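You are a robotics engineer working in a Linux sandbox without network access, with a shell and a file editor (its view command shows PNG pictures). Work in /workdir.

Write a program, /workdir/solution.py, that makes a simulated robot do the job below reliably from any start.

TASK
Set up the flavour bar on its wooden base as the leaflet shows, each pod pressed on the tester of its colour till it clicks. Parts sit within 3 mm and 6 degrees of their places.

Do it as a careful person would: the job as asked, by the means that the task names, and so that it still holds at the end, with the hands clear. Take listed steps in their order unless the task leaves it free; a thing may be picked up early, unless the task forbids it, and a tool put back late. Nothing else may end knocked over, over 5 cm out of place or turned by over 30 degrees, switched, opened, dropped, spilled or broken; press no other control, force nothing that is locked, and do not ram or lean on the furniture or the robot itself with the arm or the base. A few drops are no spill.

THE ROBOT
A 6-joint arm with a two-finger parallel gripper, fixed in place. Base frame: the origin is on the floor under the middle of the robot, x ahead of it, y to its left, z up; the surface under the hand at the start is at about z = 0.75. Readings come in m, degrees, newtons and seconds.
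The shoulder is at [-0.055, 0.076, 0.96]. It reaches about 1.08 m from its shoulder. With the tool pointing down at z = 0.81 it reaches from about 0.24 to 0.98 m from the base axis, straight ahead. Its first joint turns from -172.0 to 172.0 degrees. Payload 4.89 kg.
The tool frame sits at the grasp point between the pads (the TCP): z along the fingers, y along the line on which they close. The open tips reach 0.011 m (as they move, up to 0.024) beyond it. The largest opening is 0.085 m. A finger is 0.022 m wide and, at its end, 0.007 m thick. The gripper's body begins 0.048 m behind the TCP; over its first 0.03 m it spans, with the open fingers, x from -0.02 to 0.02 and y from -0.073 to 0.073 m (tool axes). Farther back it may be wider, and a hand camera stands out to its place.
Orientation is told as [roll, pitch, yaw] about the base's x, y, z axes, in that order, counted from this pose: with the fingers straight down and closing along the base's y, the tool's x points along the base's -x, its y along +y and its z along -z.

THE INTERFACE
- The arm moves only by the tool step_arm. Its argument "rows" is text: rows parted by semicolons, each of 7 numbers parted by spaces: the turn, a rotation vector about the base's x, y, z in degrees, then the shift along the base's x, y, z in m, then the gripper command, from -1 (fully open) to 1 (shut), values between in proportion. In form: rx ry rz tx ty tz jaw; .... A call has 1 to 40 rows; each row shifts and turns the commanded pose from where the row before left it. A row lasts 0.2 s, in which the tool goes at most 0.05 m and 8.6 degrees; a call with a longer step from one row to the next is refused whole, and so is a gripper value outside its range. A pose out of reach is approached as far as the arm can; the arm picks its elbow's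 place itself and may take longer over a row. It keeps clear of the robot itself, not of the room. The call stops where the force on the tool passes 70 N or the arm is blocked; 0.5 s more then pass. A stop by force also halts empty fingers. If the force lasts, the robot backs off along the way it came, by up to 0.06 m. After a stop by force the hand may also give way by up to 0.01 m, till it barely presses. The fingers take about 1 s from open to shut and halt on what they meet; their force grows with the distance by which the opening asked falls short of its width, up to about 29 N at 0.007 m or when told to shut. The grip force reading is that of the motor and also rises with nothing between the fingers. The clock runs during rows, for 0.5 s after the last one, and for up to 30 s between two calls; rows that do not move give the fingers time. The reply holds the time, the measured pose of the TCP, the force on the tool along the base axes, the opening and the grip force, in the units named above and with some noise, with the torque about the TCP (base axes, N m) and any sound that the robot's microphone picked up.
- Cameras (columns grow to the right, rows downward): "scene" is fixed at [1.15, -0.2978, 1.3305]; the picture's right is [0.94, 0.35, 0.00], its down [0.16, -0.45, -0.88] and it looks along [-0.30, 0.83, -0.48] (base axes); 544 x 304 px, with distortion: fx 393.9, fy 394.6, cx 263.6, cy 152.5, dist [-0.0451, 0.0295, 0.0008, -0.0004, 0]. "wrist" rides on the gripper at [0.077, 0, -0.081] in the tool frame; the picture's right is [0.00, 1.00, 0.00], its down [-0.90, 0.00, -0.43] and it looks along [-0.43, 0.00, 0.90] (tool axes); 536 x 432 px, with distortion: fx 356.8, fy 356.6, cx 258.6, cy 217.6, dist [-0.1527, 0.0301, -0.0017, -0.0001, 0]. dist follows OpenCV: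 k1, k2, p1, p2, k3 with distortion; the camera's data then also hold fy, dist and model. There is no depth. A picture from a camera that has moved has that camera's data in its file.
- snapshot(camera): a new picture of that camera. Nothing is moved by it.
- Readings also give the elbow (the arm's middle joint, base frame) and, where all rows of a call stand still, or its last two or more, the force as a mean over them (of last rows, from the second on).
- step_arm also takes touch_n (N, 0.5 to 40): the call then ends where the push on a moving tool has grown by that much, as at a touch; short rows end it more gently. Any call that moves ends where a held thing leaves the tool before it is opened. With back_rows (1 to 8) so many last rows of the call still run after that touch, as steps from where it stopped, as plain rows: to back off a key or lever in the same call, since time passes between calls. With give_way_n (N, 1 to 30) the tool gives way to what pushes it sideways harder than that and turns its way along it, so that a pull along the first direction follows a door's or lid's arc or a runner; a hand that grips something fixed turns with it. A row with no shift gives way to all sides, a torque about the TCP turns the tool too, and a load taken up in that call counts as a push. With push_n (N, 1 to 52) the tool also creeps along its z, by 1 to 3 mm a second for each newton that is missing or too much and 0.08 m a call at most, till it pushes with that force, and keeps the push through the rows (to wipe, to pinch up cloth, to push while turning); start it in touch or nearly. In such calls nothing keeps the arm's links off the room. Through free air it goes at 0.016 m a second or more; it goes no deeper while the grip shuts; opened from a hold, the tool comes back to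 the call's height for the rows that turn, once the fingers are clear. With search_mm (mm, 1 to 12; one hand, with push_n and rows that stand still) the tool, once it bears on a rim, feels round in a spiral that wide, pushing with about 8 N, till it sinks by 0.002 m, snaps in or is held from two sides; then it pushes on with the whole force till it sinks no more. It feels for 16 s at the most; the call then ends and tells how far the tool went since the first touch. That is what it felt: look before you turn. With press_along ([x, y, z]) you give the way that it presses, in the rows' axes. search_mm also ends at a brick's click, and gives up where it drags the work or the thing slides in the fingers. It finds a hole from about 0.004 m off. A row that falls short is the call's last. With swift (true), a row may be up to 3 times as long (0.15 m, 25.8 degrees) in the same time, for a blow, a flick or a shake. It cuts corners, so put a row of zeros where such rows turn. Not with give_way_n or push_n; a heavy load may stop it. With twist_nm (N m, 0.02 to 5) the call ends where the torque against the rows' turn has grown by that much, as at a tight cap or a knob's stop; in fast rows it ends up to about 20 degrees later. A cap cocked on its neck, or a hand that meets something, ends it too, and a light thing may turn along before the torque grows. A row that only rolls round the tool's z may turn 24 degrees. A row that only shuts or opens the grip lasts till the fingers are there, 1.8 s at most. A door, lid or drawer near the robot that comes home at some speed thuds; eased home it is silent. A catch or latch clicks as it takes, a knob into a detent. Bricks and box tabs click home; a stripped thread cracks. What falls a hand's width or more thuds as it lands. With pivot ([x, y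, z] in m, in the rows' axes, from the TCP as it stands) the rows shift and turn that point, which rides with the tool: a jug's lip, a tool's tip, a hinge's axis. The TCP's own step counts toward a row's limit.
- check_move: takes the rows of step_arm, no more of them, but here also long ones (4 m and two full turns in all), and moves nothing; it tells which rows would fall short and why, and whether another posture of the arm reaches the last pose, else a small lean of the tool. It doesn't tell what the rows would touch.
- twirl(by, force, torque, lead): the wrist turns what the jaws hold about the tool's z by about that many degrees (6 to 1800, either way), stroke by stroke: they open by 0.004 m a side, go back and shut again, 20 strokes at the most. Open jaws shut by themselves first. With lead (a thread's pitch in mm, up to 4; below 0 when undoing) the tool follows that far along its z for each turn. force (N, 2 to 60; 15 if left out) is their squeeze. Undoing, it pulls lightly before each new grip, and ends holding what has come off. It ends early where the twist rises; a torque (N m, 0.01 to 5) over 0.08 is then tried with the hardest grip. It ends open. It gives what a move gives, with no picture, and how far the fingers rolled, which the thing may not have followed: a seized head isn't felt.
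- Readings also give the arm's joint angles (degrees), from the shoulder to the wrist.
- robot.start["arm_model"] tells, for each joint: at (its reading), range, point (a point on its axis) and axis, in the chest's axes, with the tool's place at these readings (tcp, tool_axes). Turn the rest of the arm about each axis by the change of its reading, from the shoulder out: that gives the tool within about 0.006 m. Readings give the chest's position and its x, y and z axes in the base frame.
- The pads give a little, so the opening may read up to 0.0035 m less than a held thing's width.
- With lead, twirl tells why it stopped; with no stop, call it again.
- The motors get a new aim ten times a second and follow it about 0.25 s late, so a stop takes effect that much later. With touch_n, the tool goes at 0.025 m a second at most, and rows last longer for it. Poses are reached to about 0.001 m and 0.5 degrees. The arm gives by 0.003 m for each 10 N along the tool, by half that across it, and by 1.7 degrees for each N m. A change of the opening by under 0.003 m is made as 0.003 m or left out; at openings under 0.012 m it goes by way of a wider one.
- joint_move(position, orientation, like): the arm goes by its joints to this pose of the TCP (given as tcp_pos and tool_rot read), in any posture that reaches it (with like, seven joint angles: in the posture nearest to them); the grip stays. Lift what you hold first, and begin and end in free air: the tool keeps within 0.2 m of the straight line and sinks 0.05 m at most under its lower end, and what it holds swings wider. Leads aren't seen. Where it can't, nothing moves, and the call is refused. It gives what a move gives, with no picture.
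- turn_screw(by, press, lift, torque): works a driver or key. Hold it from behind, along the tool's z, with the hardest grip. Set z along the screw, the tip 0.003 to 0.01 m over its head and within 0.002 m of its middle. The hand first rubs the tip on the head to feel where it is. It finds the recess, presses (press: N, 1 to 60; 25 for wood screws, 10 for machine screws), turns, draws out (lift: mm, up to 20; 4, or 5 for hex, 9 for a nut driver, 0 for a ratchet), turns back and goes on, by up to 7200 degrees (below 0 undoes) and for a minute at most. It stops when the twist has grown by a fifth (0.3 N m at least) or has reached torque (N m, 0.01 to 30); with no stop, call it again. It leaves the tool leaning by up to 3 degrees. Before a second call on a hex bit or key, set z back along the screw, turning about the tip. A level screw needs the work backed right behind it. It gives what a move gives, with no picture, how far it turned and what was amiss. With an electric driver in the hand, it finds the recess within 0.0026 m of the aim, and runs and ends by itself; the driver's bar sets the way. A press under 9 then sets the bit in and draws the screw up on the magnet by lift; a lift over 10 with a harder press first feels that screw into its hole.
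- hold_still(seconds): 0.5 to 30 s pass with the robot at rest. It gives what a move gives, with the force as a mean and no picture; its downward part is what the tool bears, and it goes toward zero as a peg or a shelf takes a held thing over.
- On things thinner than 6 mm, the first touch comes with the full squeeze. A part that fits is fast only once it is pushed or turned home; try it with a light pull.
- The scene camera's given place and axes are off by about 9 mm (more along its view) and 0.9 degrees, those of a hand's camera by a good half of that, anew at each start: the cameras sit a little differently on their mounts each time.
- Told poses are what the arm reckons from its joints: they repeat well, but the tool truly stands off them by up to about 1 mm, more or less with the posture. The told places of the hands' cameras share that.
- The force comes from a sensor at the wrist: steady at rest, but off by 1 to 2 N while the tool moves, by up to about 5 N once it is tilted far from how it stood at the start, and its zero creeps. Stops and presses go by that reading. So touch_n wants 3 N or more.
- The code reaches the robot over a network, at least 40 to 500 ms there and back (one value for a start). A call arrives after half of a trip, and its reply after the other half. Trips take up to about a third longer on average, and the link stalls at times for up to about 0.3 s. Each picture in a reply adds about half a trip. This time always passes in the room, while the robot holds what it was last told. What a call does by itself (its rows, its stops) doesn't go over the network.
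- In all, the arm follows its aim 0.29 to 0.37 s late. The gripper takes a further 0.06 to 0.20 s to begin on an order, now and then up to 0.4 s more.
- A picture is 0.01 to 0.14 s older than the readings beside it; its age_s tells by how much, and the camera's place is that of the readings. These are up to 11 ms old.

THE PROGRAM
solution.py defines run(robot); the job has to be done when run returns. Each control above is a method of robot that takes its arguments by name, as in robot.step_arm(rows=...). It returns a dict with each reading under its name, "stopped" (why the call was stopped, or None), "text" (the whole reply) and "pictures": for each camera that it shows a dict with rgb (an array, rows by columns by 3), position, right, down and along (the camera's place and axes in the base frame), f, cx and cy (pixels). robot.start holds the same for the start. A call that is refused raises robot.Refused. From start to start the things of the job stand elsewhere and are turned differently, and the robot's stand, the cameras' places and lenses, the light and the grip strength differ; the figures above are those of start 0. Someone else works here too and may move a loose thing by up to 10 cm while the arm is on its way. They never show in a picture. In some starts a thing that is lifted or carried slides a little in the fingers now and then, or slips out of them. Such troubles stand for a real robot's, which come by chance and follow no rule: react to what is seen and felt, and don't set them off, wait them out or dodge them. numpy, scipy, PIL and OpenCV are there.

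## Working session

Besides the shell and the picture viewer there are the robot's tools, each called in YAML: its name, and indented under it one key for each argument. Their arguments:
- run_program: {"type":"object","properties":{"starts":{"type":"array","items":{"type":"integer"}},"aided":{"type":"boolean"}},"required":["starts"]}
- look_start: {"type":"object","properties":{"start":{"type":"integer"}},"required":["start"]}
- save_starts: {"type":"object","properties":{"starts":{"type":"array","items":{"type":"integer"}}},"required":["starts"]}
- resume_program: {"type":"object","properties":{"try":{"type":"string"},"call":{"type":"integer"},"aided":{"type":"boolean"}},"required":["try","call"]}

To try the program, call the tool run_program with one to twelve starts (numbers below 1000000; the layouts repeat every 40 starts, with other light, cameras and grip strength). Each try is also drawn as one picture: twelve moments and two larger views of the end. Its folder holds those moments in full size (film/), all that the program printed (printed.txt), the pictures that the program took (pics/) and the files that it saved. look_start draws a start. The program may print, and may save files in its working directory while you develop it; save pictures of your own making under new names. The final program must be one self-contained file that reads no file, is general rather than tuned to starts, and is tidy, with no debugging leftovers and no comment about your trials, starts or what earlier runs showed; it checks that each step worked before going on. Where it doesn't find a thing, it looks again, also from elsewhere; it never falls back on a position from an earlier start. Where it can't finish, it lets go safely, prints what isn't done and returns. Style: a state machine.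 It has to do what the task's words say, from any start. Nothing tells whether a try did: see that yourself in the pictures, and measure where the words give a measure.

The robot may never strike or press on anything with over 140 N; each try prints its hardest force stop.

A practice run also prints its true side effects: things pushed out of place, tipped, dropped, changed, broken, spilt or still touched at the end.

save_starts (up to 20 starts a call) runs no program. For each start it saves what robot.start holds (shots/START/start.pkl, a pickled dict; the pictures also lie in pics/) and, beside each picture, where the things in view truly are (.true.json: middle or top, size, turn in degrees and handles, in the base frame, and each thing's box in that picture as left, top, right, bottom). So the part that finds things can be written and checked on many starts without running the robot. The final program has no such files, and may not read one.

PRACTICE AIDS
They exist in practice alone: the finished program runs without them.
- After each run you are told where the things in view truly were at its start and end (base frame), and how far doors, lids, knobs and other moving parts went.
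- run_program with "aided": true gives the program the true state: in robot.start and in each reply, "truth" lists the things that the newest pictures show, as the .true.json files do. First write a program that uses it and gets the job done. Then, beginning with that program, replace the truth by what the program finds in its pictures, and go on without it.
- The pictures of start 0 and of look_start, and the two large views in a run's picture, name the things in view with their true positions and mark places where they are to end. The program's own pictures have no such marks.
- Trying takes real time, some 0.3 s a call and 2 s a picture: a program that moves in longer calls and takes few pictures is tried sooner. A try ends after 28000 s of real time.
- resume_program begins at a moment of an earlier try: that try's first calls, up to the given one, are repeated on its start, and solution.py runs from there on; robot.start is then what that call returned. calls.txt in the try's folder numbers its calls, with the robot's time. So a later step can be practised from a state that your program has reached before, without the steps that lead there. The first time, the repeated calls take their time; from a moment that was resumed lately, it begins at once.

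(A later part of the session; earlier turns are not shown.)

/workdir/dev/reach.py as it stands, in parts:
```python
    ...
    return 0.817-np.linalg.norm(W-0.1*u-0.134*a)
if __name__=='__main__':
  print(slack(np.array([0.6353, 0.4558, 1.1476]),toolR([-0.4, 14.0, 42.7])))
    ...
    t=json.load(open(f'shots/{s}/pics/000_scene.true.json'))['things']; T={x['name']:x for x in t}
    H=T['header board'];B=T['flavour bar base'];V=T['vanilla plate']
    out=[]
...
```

View /workdir/v/a.png

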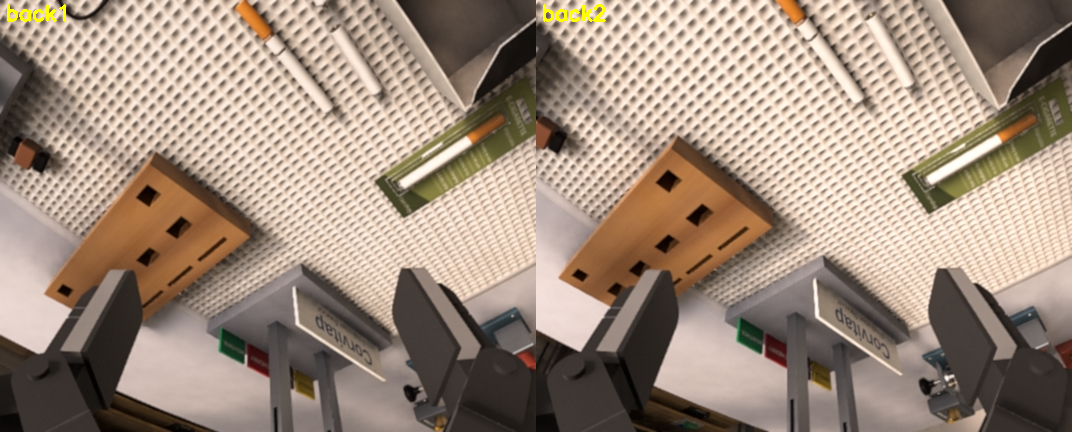

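```bash
cd /workdir
mkdir -p src; cat > src/p1_model.py <<'EOF'
"""Set up the flavour bar: plates, testers, pods, posts and header, in the leaflet's order.

The hand camera is first calibrated on the holes of the wooden base. Every thing is then
kept as a few boxes whose pose is fitted to the pictures; grasps and paths are planned
against these boxes. A state machine (Job) takes each part from look to check.
Lengths are in metres and angles in degrees; a pose is a 4 x 4 matrix.
"""
import itertools
from collections import namedtuple

import cv2
import numpy as np
from scipy.optimize import least_squares
from scipy.spatial.transform import Rotation

# ------------------------------------------------------------------ poses

UP = np.array([0.0, 0.0, 1.0])
DOWN_TOOL = np.diag([-1.0, 1.0, -1.0, 1.0])


def shift(x, y=None, z=None):
    T = np.eye(4)
    T[:3, 3] = x if y is None else (x, y, z)
    return T


def twist(v):
    """The pose made of a shift v[:3] and a rotation vector v[3:]."""
    T = shift(v[:3])
    T[:3, :3] = cv2.Rodrigues(np.radians(np.asarray(v[3:], float)))[0]
    return T


def untwist(T):
    return np.r_[T[:3, 3], Rotation.from_matrix(T[:3, :3]).as_rotvec(degrees=True)]


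def turn(axis, angle):
    axis = np.eye(3)["xyz".index(axis)] if isinstance(axis, str) else np.asarray(axis)
    return twist(np.r_[0, 0, 0, axis * angle])


def inv(T):
    U = np.eye(4)
    U[:3, :3] = T[:3, :3].T
    U[:3, 3] = -U[:3, :3] @ T[:3, 3]
    return U


def apply(T, points):
    return np.asarray(points) @ T[:3, :3].T + T[:3, 3]


def unit(v):
    return v / np.maximum(np.linalg.norm(v, axis=-1, keepdims=True), 1e-12)


def apart(A, B):
    """The distance and the angle between two poses."""
    v = untwist(inv(A) @ B)
    return np.linalg.norm(v[:3]), np.linalg.norm(v[3:])


def tilt_of(direction):
    """The angle between a direction and straight up."""
    return np.degrees(np.arccos(np.clip(direction[2], -1, 1)))


# ------------------------------------------------------------------ the kit

TABLE_Z = 0.75
MAT = 0.003
FLAVOURS = ("tobacco", "menthol", "vanilla", "cherry")  # the leaflet's order, from the left

Box = namedtuple("Box", "centre size look radius")
Socket = namedtuple("Socket", "kind x y z depth")  # z is the height of its mouth


def box(centre, size, look, radius=0.0):
    return Box(np.array(centre) / 1000, np.array(size) / 1000, look, radius / 1000)


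def sockets(kind, xs, y, depth, z=0):
    return [Socket(kind, x / 1000, y / 1000, z / 1000, depth / 1000) for x in xs]


BASE_ROW, RACK_ROW = (-78, -26, 26, 78), (-69, -23, 23, 69)
SHAPES = {
    "base": [box((0, 0, -12), (230, 110, 24), "wood")],
    "tester rack": [box((0, -1, -9), (184, 128, 18), "grey")],
    "plate rack": [box((0, 4, -9), (186, 152, 18), "grey")],
    "plate": [box((0, 0, 0), (40, 4, 44), "flavour", 0.8)],
    "tester": [box((0, 0, 0), (24, 13, 78), "flavour", 2)],
    "pod": [box((0, 0, -1.5), (24, 13, 16), "flavour", 2),
            box((0, 0, 12), (19, 9, 11), "black", 2.5),
            box((0, 0, -13.5), (18, 8, 8), "black", 0.5)],
    "post": [box((0, 0, 0), (18, 14, 155), "grey", 0.5)],
    "header": [box((0, 0, 0), (170, 4, 60), "white", 0.5)],
}
SOCKETS = {
    "base": sockets("plate", BASE_ROW, -40, 12) + sockets("tester", BASE_ROW, -2, 16.5)
    + sockets("post", (-88, 88), 38, 18) + sockets("header", (0,), 38, 40, z=137),
    "tester rack": sockets("tester", RACK_ROW, 30, 14) + sockets("pod", RACK_ROW, -36.5, 8),
    "plate rack": sockets("plate", RACK_ROW, -51.5, 13) + sockets("post", (-45, 45), 0, 14)
    + sockets("header", (0,), 58, 13),
    "tester": sockets("pod", (0,), 0, 8, z=39),
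}
MOUTHS = {"plate": (0.041, 0.005), "tester": (0.025, 0.014), "pod": (0.019, 0.009),
          "post": (0.019, 0.015), "header": (0.171, 0.005)}


class Thing:
    """A part or a holder. Its pose is kept relative to what carries it."""

    def __init__(self, kind, flavour=None):
        self.kind, self.flavour = kind, flavour
        self.name = f"{flavour} {kind}" if flavour else kind
        self.boxes = [b._replace(look=flavour) if b.look == "flavour" else b
                      for b in SHAPES.get(kind, [])]
        self.sockets = SOCKETS.get(kind, [])
        self.size = 2 * np.max([abs(b.centre) + b.size / 2 for b in self.boxes] + [np.zeros(3)], 0)
        self.holder = self.socket = self.local = None

    @property
    def known(self):
        return self.local is not None and (self.holder is None or self.holder.known)

    @property
    def pose(self):
        return self.local if self.holder is None else self.holder.pose @ self.local

    @pose.setter
    def pose(self, T):
        self.local = T if self.holder is None else inv(self.holder.pose) @ T

    def put(self, local, holder=None, socket=None):
        self.local, self.holder, self.socket = local, holder, socket

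    def seat(self, socket):
        """The pose, in the holder's frame, of this part when it is home in a socket."""
        return shift(socket.x, socket.y, socket.z - socket.depth + self.size[2] / 2)

    def rides_on(self, other):
        return self is other or (self.holder is not None and self.holder.rides_on(other))

    def solids(self, T=None):
        T = self.pose if T is None else T
        return [(T @ shift(b.centre), b.size / 2) for b in self.boxes]

    def lowest(self, T=None):
        """The height of its lowest corner."""
        return min(P[2, 3] - abs(P[2, :3]) @ half for P, half in self.solids(T))


# ------------------------------------------------------------------ the robot's body

MAX_OPENING = 0.085
CAMERA_AT = np.array([0.077, 0.0, -0.081])
CAMERA_ALONG = unit(np.array([-0.43, 0.0, 0.903]))


def tip_reach(opening):
    """How far the fingertips stand beyond the TCP; they swing forward as they shut."""
    return np.sqrt(0.05715 ** 2 - (opening / 2 - 0.0055) ** 2) - 0.0325


def hand_solids(opening):
    """The hand as boxes in the tool frame: eight for the fingers, then the body."""
    w, e = opening / 2, tip_reach(opening)
    spans = []
    for x, y0, y1, z0, z1 in ((0.011, w, w + 0.008, e - 0.016, e),
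                              (0.011, w, w + 0.013, e - 0.038, e - 0.016),
                              (0.0195, w, w + 0.028, e - 0.05, e - 0.038),
                              (0.0195, min(w, 0.012), w + 0.035, e - 0.066, e - 0.05)):
        spans += [(-x, x, y0, y1, z0, z1), (-x, x, -y1, -y0, z0, z1)]
    half_span = 0.062 + 0.012 * opening / MAX_OPENING
    spans += [(-0.02, 0.02, -half_span, half_span, -0.095, -0.042),
              (-0.039, 0.039, -0.039, 0.039, -0.15, -0.062),
              (0.03, 0.108, -0.028, 0.028, -0.125, -0.06)]
    spans = np.array(spans).reshape(-1, 3, 2)
    return [(shift(s.mean(1)), (s[:, 1] - s[:, 0]) / 2) for s in spans]


def stack(solids):
    if not solids:
        return np.zeros((0, 4, 4)), np.zeros((0, 3))
    return np.array([s[0] for s in solids]), np.array([s[1] for s in solids])


def box_gap(A, a_half, B, b_half, far=0.04):
    """The least gap between any box of one set and any of another (separating axes)."""
    if not len(A) or not len(B):
        return far
    extent_a = np.einsum("nij,nj->ni", abs(A[:, :3, :3]), a_half)
    extent_b = np.einsum("nij,nj->ni", abs(B[:, :3, :3]), b_half)
    rough = abs(A[:, None, :3, 3] - B[None, :, :3, 3]) - extent_a[:, None] - extent_b[None]
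    i, j = np.nonzero(rough.max(-1) < far)
    if not len(i):
        return far
    Ra, Rb = A[i, :3, :3].transpose(0, 2, 1), B[j, :3, :3].transpose(0, 2, 1)
    crossed = np.cross(Ra[:, :, None], Rb[:, None]).reshape(-1, 9, 3)
    axes = unit(np.concatenate([Ra, Rb, crossed], 1))
    gaps = (abs(axes @ (A[i, :3, 3] - B[j, :3, 3])[..., None])
            - abs(axes @ A[i, :3, :3]) @ a_half[i][..., None]
            - abs(axes @ B[j, :3, :3]) @ b_half[j][..., None])
    return min(far, gaps.max(1).min())


class Kinematics:
    """The arm's posture for tool poses, from the link lengths in the robot's own model."""

    def __init__(self, start):
        model, chest = start["arm_model"], np.array(start["chest position"])
        points, axes = np.array(model["point"]) + chest, np.array(model["axis"])
        tcp = np.array(model["tcp"]) + chest

        def across(v, axis):
            return np.linalg.norm(np.cross(v, axis))

        self.shoulder = points[0]
        self.upper = across(points[3] - points[1], axes[1])
        self.fore = across(points[4] - points[3], axes[1])
        self.tool = abs((tcp - points[5]) @ axes[6])
        wrist = tcp - self.tool * axes[6]
        self.side = (wrist - self.shoulder) @ axes[1]
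        self.link = across(wrist - points[4], axes[1])
        self.roll_limit = model["range"][6][1] - 4

    def posture(self, tools):
        """For each pose: the reach to spare, the last joint's angle and points along the arm."""
        z = tools[:, :3, 2]
        wrist = tools[:, :3, 3] - self.tool * z
        w = wrist - self.shoulder
        radius = np.maximum(np.hypot(w[:, 0], w[:, 1]), self.side + 1e-3)
        q = np.arctan2(w[:, 1], w[:, 0]) - np.arcsin(self.side / radius)
        left = np.stack([-np.sin(q), np.cos(q), 0 * q], -1)
        across = np.cross(z, left)
        link = unit(across)
        knuckle = wrist - self.link * link
        forearm_end = knuckle - self.side * left
        span = forearm_end - self.shoulder
        d = np.linalg.norm(span, axis=1)
        spare = np.minimum(self.upper + self.fore - d, d - 0.25)
        spare = np.where(np.linalg.norm(across, axis=1) > 0.3, spare, -1.0)
        x = -tools[:, :3, 0]
        roll = np.degrees(np.arctan2(-(np.cross(x, link) * z).sum(1), (x * link).sum(1)))
        along = (d ** 2 + self.upper ** 2 - self.fore ** 2) / (2 * d)
        rise = np.sqrt(np.maximum(self.upper ** 2 - along ** 2, 0))
        elbow = self.shoulder + unit(span) * along[:, None] + np.cross(unit(span), left) * rise[:, None]
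        chain = [wrist + 0.08 * z, wrist + 0.04 * z, wrist, knuckle + 0.05 * link, knuckle,
                 knuckle - 0.045 * link, knuckle - 0.07 * left, forearm_end, forearm_end - 0.03 * left]
        chain += [forearm_end + (elbow - forearm_end) * k for k in np.arange(0.15, 1, 0.14)]
        radii = np.array([0.045] * 2 + [0.055] * 7 + [0.045] * 7)
        return spare, roll, np.stack(chain, 1), radii

    def spare(self, tools):
        """The least reach to spare along a run of poses; below zero it can't be followed."""
        spare, roll, _, _ = self.posture(np.asarray(tools))
        if abs(roll).max() > self.roll_limit or abs(np.diff(roll)).max(initial=0) > 90:
            return -1.0
        return spare.min()


EOF
cat > src/p2_plan.py <<'EOF'
# ------------------------------------------------------------------ planning

Grasp = namedtuple("Grasp", "cost local width lean")  # local: the tool in the part's frame
Plan = namedtuple("Plan", "grasp opening rise goal")

HOVER = 0.011
STAND_OFF = 0.022
GRIP_DEPTH = {"plate": 0.02, "tester": 0.026, "pod": 0.0135, "post": 0.03, "header": 0.018}


def line(A, B, step=0.012):
    """Poses on the straight way from A to B, both included."""
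    d = B[:3, 3] - A[:3, 3]
    spin = untwist(B @ inv(A))[3:]
    n = int(max(1, np.ceil(np.linalg.norm(d) / step), np.ceil(np.linalg.norm(spin) / 5)))
    return [shift(A[:3, 3] + d * k / n) @ twist(np.r_[0, 0, 0, spin * k / n]) @ shift(-A[:3, 3]) @ A
            for k in range(n + 1)]


def to_coords(T):
    """A tool pose as position, tilt and yaw; the yaw is unwrapped to suit the last joint."""
    z = T[:3, 2]
    tilt = unit(np.cross(-UP, z)) * tilt_of(-z)
    level = twist(np.r_[0, 0, 0, -tilt]) @ T @ DOWN_TOOL
    ahead = np.degrees(np.arctan2(T[1, 3], T[0, 3])) - 8
    yaw = ahead + (np.degrees(np.arctan2(level[1, 0], level[0, 0])) - ahead + 180) % 360 - 180
    return np.r_[T[:3, 3], tilt[:2], yaw]


def from_coords(c):
    return twist(np.r_[c[:5], 0]) @ turn("z", c[5]) @ DOWN_TOOL


def stride(a, b, step=0.04, angle=8.0):
    """How many steps the way between two sets of coordinates takes."""
    return max(np.linalg.norm(b[:3] - a[:3]) / step,
               (np.linalg.norm(b[3:5] - a[3:5]) + abs(b[5] - a[5])) / angle)


def sweep(a, b, step=0.04, angle=8.0):
    n = int(max(1, np.ceil(stride(a, b, step, angle))))
    return [from_coords(a + (b - a) * k / n) for k in range(n + 1)]


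def leaning(part, lean):
    """The part's pose when it is tipped within the play of its socket."""
    foot = shift(0, 0, -part.size[2] / 2 + 0.006)
    return part.pose @ foot @ twist(np.r_[0, 0, 0, lean]) @ inv(foot)


def way_out(tool):
    """The direction in which the open hand comes to a part and leaves it."""
    return UP if abs(tool[2, 1]) < 0.5 else -tool[:3, 2]


def grasps(part):
    """All ways to take the part as it stands or lies."""
    R = part.pose[:3, :3]
    vertical = int(abs(R[2]).argmax())
    up = np.eye(3)[vertical] * np.sign(R[2, vertical])
    stands = vertical == 2
    pad = np.stack(np.meshgrid(np.linspace(-0.01, 0.01, 6), np.arange(0.001, 0.037, 0.002)), -1)
    found = []
    for closing in {0, 1, 2} - {vertical}:
        width = part.size[closing]
        in_a_row = part.kind == "plate" and closing == 0 and part.socket is not None
        if width > 0.07 or in_a_row:
            continue
        lengthwise = 3 - vertical - closing
        along = np.eye(3)[lengthwise]
        face = part.boxes[-1] if closing == 2 else part.boxes[0]
        length, height = face.size[lengthwise], face.size[vertical]
        room = length / 2 - (0.008 if stands else 0.001)
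        offsets = np.linspace(-room, room, 15 if length > 0.1 else 5) if room > 0.005 else [0.0]
        if stands:
            depth = GRIP_DEPTH[part.kind]
        else:
            depth = min(0.02, (height + part.size[vertical]) / 2 - 0.001)
        thin_side = closing == 1 and part.kind in ("tester", "pod", "post")
        leans = (0, -2, 2, -4, 4) if part.socket is not None and closing == 1 else (0,)
        for pitch, offset in itertools.product(range(-70, 71, 5 if length > 0.1 else 10), offsets):
            pitch = pitch + (0 if stands or abs(pitch) < 25 else 5 * np.sign(pitch))
            s, c = np.sin(np.radians(pitch)), np.cos(np.radians(pitch))
            z = s * along - c * up
            sink = depth - 0.011 * abs(s) * (not stands or part.kind == "pod")
            bite = min(sink, height / 2) if not stands else sink / 2
            tip = face.centre + up * (height / 2 - sink) + along * (offset + min(bite * s / c, 0.012 * s, key=abs))
            points = tip + pad[..., :1] * (c * along + s * up) - pad[..., 1:] * z - face.centre
            area = ((abs(points @ along) < length / 2) & (abs(points @ up) < height / 2)).sum() * 7.3
            most = min(length, 0.022) * min(depth, height) * 1e6
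            if area < 0.3 * most:
                continue
            for side, lean in itertools.product((1, -1), leans):
                y = np.eye(3)[closing] * side
                G = shift(tip - z * tip_reach(width))
                G[:3, :3] = np.c_[np.cross(y, z), y, z]
                cost = (12 * abs(offset) + 1.5 * max(0, 1 - area / most) + 0.25 * abs(lean)
                        + 1.0 * thin_side + 0.5 * (closing == 2))
                found.append(Grasp(cost, G, width, along * lean))
    return found


class Planner:
    """Chooses grasps, views and paths that the arm can reach and that touch nothing."""

    def __init__(self, kinematics, things):
        self.kin, self.things = kinematics, things

    def obstacles(self, without=()):
        return stack([s for t in self.things if t.known and not any(t.rides_on(w) for w in without)
                      for s in t.solids()])

    def gap(self, tools, opening, obstacles, load=(), floor=TABLE_Z + MAT):
        """The least clearance of hand, load and arm along a run of tool poses."""
        tools = np.asarray(tools)
        local, half = stack(hand_solids(opening) + list(load))
        boxes = tools[:, None] @ local
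        low = boxes[..., 2, 3] - (abs(boxes[..., 2, :3]) * half).sum(-1)
        low[:, 8:11] -= 0.02
        low[:, :4] += TABLE_Z + MAT - floor
        gap = min(low.min() - TABLE_Z - MAT,
                  box_gap(boxes.reshape(-1, 4, 4), np.tile(half, (len(tools), 1)), *obstacles))
        _, _, chain, radii = self.kin.posture(tools)
        gap = min(gap, (chain[..., 2] - radii).min() - TABLE_Z - 0.05)
        B, b_half = obstacles
        if len(B):
            inside = np.einsum("pkmi,mij->pkmj", chain[:, :, None] - B[:, :3, 3], B[:, :3, :3])
            distance = np.linalg.norm(np.maximum(abs(inside) - b_half, 0), axis=-1)
            gap = min(gap, (distance - radii[:, None]).min())
        return gap

    def path(self, start, goal, opening, held=None):
        """Legs (runs of poses) from start to goal, or None."""
        obstacles = self.obstacles([held] if held else [])
        load = held.solids(held.local) if held else ()
        a, b = to_coords(start), to_coords(goal)
        ends = [self.gap([T], opening, obstacles, load) for T in (start, goal)]
        reach = min(self.kin.spare([start]), self.kin.spare([goal]), 0.003) - 0.0005
        tried = {}

        def free(p, q):
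            key = (p.tobytes(), q.tobytes())
            if key not in tried:
                tools = np.array(sweep(p, q, 0.012, 4))
                need = np.full(len(tools), 0.02)
                for end, room in zip((start, goal), ends):
                    away = np.linalg.norm(tools[:, :3, 3] - end[:3, 3], axis=1)
                    need = np.minimum(need, room - 0.002 + 0.15 * away)
                levels = np.floor(need / 0.003).astype(int)
                tried[key] = self.kin.spare(tools) > reach and all(
                    self.gap(tools[levels == k], opening, obstacles, load) > need[levels == k].min()
                    for k in np.unique(levels))
            return tried[key]

        def vias(c):
            inward = -unit(np.r_[c[:2] - self.kin.shoulder[:2], 0])
            moves = [UP * rise + inward * back
                     for rise in (0.02, 0.05, 0.09, 0.14, 0.2) for back in (0, 0.03, 0.08, 0.16)]
            moves += [inward * back + np.cross(UP, inward) * aside + UP * rise
                      for back in (0.08, 0.2) for aside in (-0.08, 0, 0.08) for rise in (0, 0.03, 0.1)]
            return [c] + [c + np.r_[m, 0, 0, 0] for m in moves]

        def length(route):
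            return sum(stride(p, q) + 2 * (p is not q) for p, q in zip(route, route[1:]))

        firsts = [p for p in vias(a) if p is a or self.kin.spare([from_coords(p)]) > reach]
        lasts = [q for q in vias(b) if q is b or self.kin.spare([from_coords(q)]) > reach]
        routes = sorted(([a, p, q, b] for p in firsts for q in lasts), key=length)
        for raised in (False, True):
            for route in routes:
                if raised:
                    middle = (route[1] + route[2]) / 2
                    middle[:2] *= 0.55 / np.linalg.norm(middle[:2])
                    middle[2] = 1.1
                    route = route[:2] + [middle] + route[2:]
                legs = [(p, q) for p, q in zip(route, route[1:]) if p is not q]
                if all(free(*leg) for leg in [legs[0], legs[-1]] + legs[1:-1]):
                    return [sweep(*leg) for leg in legs]
        return None

    def views(self, target, distance, opening, held=None, yaws=None, pitches=(10, 0, -10, -20, -30, -40)):
        """Tool poses, in order of merit, from which the hand camera sees a point."""
        obstacles = self.obstacles([held] if held else [])
        load = held.solids(held.local) if held else ()
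        ahead = np.degrees(np.arctan2(target[1], target[0]))
        for more, pitch, yaw in itertools.product((0, 0.04, 0.08, 0.14), pitches, yaws or (0, -25, 25)):
            T = turn("z", ahead + yaw) @ turn("y", pitch) @ DOWN_TOOL
            ray = unit(CAMERA_ALONG + (0.12, 0, 0))
            T[:3, 3] = target - T[:3, :3] @ (CAMERA_AT + ray * (distance + more))
            if self.kin.spare([T]) > 0.01 and self.gap([T], opening, obstacles, load) > 0.025:
                yield T

    def stand_off(self, part, T, tool, opening):
        """How far the open hand must back away to be well clear of the part at pose T."""
        local, half = stack(hand_solids(opening)[:2])
        out = way_out(tool)
        tips = tool @ local
        nearest = (tips[:, :3, 3] @ out - (abs(out @ tips[:, :3, :3]) * half).sum(-1)).min()
        return T[:3, 3] @ out + abs(out @ T[:3, :3]) @ part.size / 2 - nearest + STAND_OFF

    def handling(self, part, T, grasp, opening, depth, obstacles):
        """The clearance and the spare reach of the hand at a part, down to it and up from it."""
        tool = T @ grasp.local
        out = way_out(tool)
        away = shift(out * self.stand_off(part, T, tool, opening)) @ tool
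        lifted = shift((T[:3, 2] if depth else UP) * (depth + HOVER + 0.004)) @ tool
        spare = self.kin.spare([tool, away, lifted])
        if spare < 0.001:
            return -1.0, spare
        floor = min(part.lowest(T), TABLE_Z + MAT) - 0.004
        run = line(tool, away)
        palm, palm_half = stack(hand_solids(opening)[6:])
        return min(self.gap(run, opening, obstacles, floor=floor),
                   self.gap(line(tool, lifted), grasp.width, obstacles, floor=floor),
                   box_gap(tool @ palm[2:], palm_half[2:], *stack(part.solids(T)))), spare

    def plan(self, part, goals, barred=()):
        """The best grasp with which the part can be taken and set at one of the goals.

        goals is a list of (pose, depth of the socket there, cost)."""
        obstacles = self.obstacles([part])
        depth = part.socket.depth if part.socket else 0.0
        leans = {}
        options = []
        for grasp in grasps(part):
            if any(apart(grasp.local, b.local)[1] < 15 and apart(grasp.local, b.local)[0] < 0.006
                   for b in barred):
                continue
            key = tuple(grasp.lean)
            if key not in leans:
                leans[key] = leaning(part, grasp.lean)
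            options += [(grasp, leans[key], goal) for goal in goals]
        if not options:
            return None
        costs = np.array([g.cost + goal[2] for g, _, goal in options])
        for tools in (np.array([T @ g.local for g, T, _ in options]),
                      np.array([goal[0] @ g.local for g, _, goal in options])):
            spare, roll, _, _ = self.kin.posture(tools)
            tilt = np.degrees(np.arccos(np.clip(-tools[:, 2, 2], -1, 1)))
            costs += (tilt / 45) ** 2 + 0.01 * tilt + 0.3 * (roll / 150) ** 4
            costs[(spare < 0.001) | (abs(roll) > self.kin.roll_limit - 4) | (tilt > 95)] = np.inf
        best, best_cost, picks = None, np.inf, {}
        for k in np.argsort(costs):
            if costs[k] >= best_cost:
                break
            grasp, T, goal = options[k]
            for margin in (0.012, 0.006):
                opening = grasp.width + margin
                if (id(grasp), margin) not in picks:
                    picks[id(grasp), margin] = self.handling(part, T, grasp, opening, depth, obstacles)
                gap, spare = picks[id(grasp), margin]
                if gap > 0.001:
                    gap, spare = np.minimum((gap, spare), self.handling(
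                        part, goal[0], grasp, opening, goal[1], obstacles))
                cost = (costs[k] + 0.4 * (margin < 0.01) + 400 * max(0, 0.005 - gap)
                        + 150 * max(0, 0.008 - spare))
                if gap > 0.001 and cost < best_cost:
                    rise = self.stand_off(part, T, T @ grasp.local, opening)
                    best, best_cost = Plan(grasp, opening, rise, goal), cost
        return best


EOF
cat > build.sh <<'EOF'
#!/bin/bash
cd /workdir; cat src/p*.py > sol.py; cp sol.py solution.py
[ "$1" = debug ] && cat dev/tail.py >> solution.py
exit 0
EOF
chmod +x build.sh; cat src/p*.py > sol.py
cat > dev/plantest.py <<'EOF'
import sys;sys.path.insert(0,'/workdir')
from sol import *
import json,pickle,time
def world(s):
    t=json.load(open(f'/workdir/shots/{s}/pics/000_scene.true.json'))['things']; T={x['name']:x for x in t}
    P=lambda n,z=None:shift(*T[n]['centre'][:2],T[n]['centre'][2] if z is None else z)@turn('z',T[n]['yaw'])
    base=Thing('base');base.put(P('flavour bar base',0.776))
    A=Thing('tester rack');A.put(P('cherry tester',0.771)@shift(-0.023,-0.03,0)); B=Thing('plate rack');B.put(P('header board',0.771)@shift(0,-0.058,0))
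    things=[base,A,B];jobs=[]
    def add(kind,fl,h,k,goal):
        p=Thing(kind,fl); sk=[x for x in h.sockets if x.kind==kind][k]; p.put(p.seat(sk),h,sk); things.append(p); jobs.append((p,)+goal); return p
    bs=lambda kind,k:(base,[x for x in base.sockets if x.kind==kind][k])
    for k,f in enumerate(FLAVOURS): add('plate',f,B,'mctv'.index(f[0]),bs('plate',k))
    ts=[add('tester',f,A,'vtcm'.index(f[0]),bs('tester',k)) for k,f in enumerate(FLAVOURS)]
    for f,te in zip(FLAVOURS,ts):
        n=f+' pod'
        if n not in T: continue
        if T[n]['tilt']==0: add('pod',f,A,int(round(apply(inv(A.pose),T[n]['centre'])[0]/0.046+1.5)),(te,te.sockets[0]))
        else:
            p=Thing('pod',f);p.put(P(n)@turn('x',T[n]['tilt']));things.append(p);jobs.append((p,te,te.sockets[0]))
    for k in (0,1): add('post',None,B,k,bs('post',k))
    add('header',None,B,0,bs('header',0))
    return things,jobs
if __name__=='__main__':
  for s in map(int,sys.argv[1:]):
    things,jobs=world(s); kin=Kinematics(pickle.load(open(f'/workdir/shots/{s}/start.pkl','rb'))); pl=Planner(kin,things); out=[];t0=time.time()
    for p,h,sk in jobs:
        G=h.pose@p.seat(sk); goals=[(G,sk.depth,0),(G@turn('z',180),sk.depth,0 if p.kind in('pod','post') else 3)]
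        r=pl.plan(p,goals); tag=''
        if r is None and p.socket is None:
            r2=pl.plan(p,[(shift(0.45,0.4,0.7565)@turn('z',a)@turn('x',90),0,0) for a in (135,)]); tag='R'+('' if r2 else '!!')
            out.append(p.name[0]+p.kind+':'+tag+('' if not r2 else '%d'%(r2.grasp.width*1e3)))
        elif r is None: out.append(p.name+':FAIL')
        else:
            T=leaning(p,r.grasp.lean); tool=T@r.grasp.local; ob=pl.obstacles([p]); d=p.socket.depth if p.socket else 0
            g1=pl.handling(p,T,r.grasp,r.opening,d,ob); g2=pl.handling(p,r.goal[0],r.grasp,r.opening,sk.depth,ob)
            hand=Thing('hand');a=shift(T[:3,2]*(d+HOVER) if d else UP*0.03)@tool;hand.put(a);p.put(inv(r.grasp.local),hand)
            path=pl.path(a,shift(G[:3,2]*(sk.depth+HOVER))@r.goal[0]@r.grasp.local,r.grasp.width,p)
            tl=tilt_of(-tool[:3,2])
            if tl>1.5 or min(g1[0],g2[0])<0.004 or path is None or r.goal[2]: out.append('%s%s:t%d/%d l%d g%d/%d s%d/%d%s%s'%(p.name[0],p.kind,tl,tilt_of(-(r.goal[0]@r.grasp.local)[:3,2]),abs(r.grasp.lean).max(),g1[0]*1e3,g2[0]*1e3,g1[1]*1e3,g2[1]*1e3,' flip' if r.goal[2] else '',' NOPATH' if path is None else ''))
        p.put(p.seat(sk),h,sk)
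    print(s,'%.0fs'%(time.time()-t0),' | '.join(out),flush=True)
EOF
export OMP_NUM_THREADS=1; python3 dev/plantest.py 0 8 21 25 31 6 33 39
```

```text
0 4s tplate:t10/10 l0 g5/10 s53/229 | mplate:t10/10 l0 g5/10 s80/177 | cplate:t0/0 l0 g5/11 s46/9 NOPATH | tpod:t19/70 l0 g4/2 s104/97 | mpod:R35 | vpod:t0/0 l0 g2/2 s112/58 | cpod:R24 | ppost:t10/10 l0 g30/24 s28/139 | ppost:t29/29 l0 g33/14 s6/111 | hheader:t25/25 l4 g4/5 s4/230
8 5s tplate:t10/10 l0 g5/10 s76/114 | mplate:t10/10 l0 g5/10 s96/107 | vplate:t10/10 l0 g5/10 s23/67 | cplate:t10/10 l0 g5/10 s57/48 | tpod:t0/0 l0 g2/2 s117/57 | mpod:t0/0 l0 g2/2 s110/48 | vpod:R35 | cpod:R!! | ppost:t10/10 l0 g35/29 s24/12 | hheader:t25/25 l4 g14/30 s6/8
21 6s tplate:t10/10 l0 g5/10 s45/6 flip | vplate:t1/0 l2 g6/11 s4/12 | cplate:t10/10 l0 g5/10 s19/15 | tpod:R35 | mpod:R35 | vpod:t0/0 l0 g2/2 s118/37 | cpod:R24 | ppost:t10/10 l0 g30/24 s22/89 | ppost:t19/20 l0 g34/28 s25/158 | hheader:t30/30 l4 g21/15 s6/6
25 4s tplate:t10/10 l0 g5/10 s42/11 flip | mplate:t0/0 l0 g1/11 s61/5 | vplate:t4/0 l4 g6/11 s4/72 | cplate:t10/10 l0 g5/10 s12/159 | ttester:t10/10 l0 g11/15 s49/11 | tpod:R!! | mpod:t0/0 l0 g2/2 s122/10 | vpod:t0/0 l0 g2/2 s118/59 | cpod:R24 | ppost:t19/19 l0 g33/15 s16/37 | ppost:t19/19 l0 g34/28 s18/131 | hheader:t35/35 l4 g8/17 s2/172 flip
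31 4s tplate:t10/10 l0 g5/10 s42/16 | mplate:t10/10 l0 g5/10 s80/65 | vplate:t4/0 l4 g6/11 s4/174 | cplate:t10/10 l0 g5/10 s12/258 | tpod:R35 | mpod:t0/0 l0 g2/2 s122/88 | vpod:t0/0 l0 g2/2 s118/134 | cpod:R35 | ppost:t10/10 l0 g31/29 s20/23 | ppost:t19/19 l0 g34/32 s17/201 | hheader:t25/25 l4 g9/15 s8/216 flip
6 4s tplate:t10/10 l0 g5/10 s86/28 flip | vplate:t10/10 l0 g5/10 s29/131 | cplate:t10/10 l0 g5/10 s65/183 | ttester:t10/10 l0 g11/15 s38/18 | tpod:R24 | mpod:t0/0 l0 g2/2 s110/17 | vpod:R35 | cpod:R35 | ppost:t19/19 l0 g33/15 s37/35 | ppost:t10/10 l0 g35/29 s32/115 | hheader:t15/14 l4 g24/40 s8/89 flip
33 4s tplate:t10/10 l0 g5/10 s82/47 flip | vplate:t10/10 l0 g5/10 s16/149 | cplate:t10/10 l0 g5/10 s58/200 | ttester:t10/10 l0 g11/15 s38/29 | tpod:R24 | mpod:t20/70 l0 g2/2 s216/68 | vpod:t0/0 l0 g2/2 s101/77 | cpod:R24 | ppost:t19/19 l0 g33/15 s42/36 | ppost:t10/10 l0 g35/29 s24/125 | hheader:t15/14 l4 g6/40 s8/87 flip
39 6s tplate:t10/10 l0 g5/10 s82/80 | mplate:t10/10 l0 g5/10 s110/86 | vplate:t10/10 l0 g5/10 s15/80 | cplate:t10/10 l0 g5/10 s57/72 | tpod:R24 | mpod:t0/0 l0 g2/2 s110/37 | vpod:R35 | cpod:R24 | ppost:t10/10 l0 g31/29 s57/29 | ppost:t10/10 l0 g35/29 s23/25 | header:FAIL
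```

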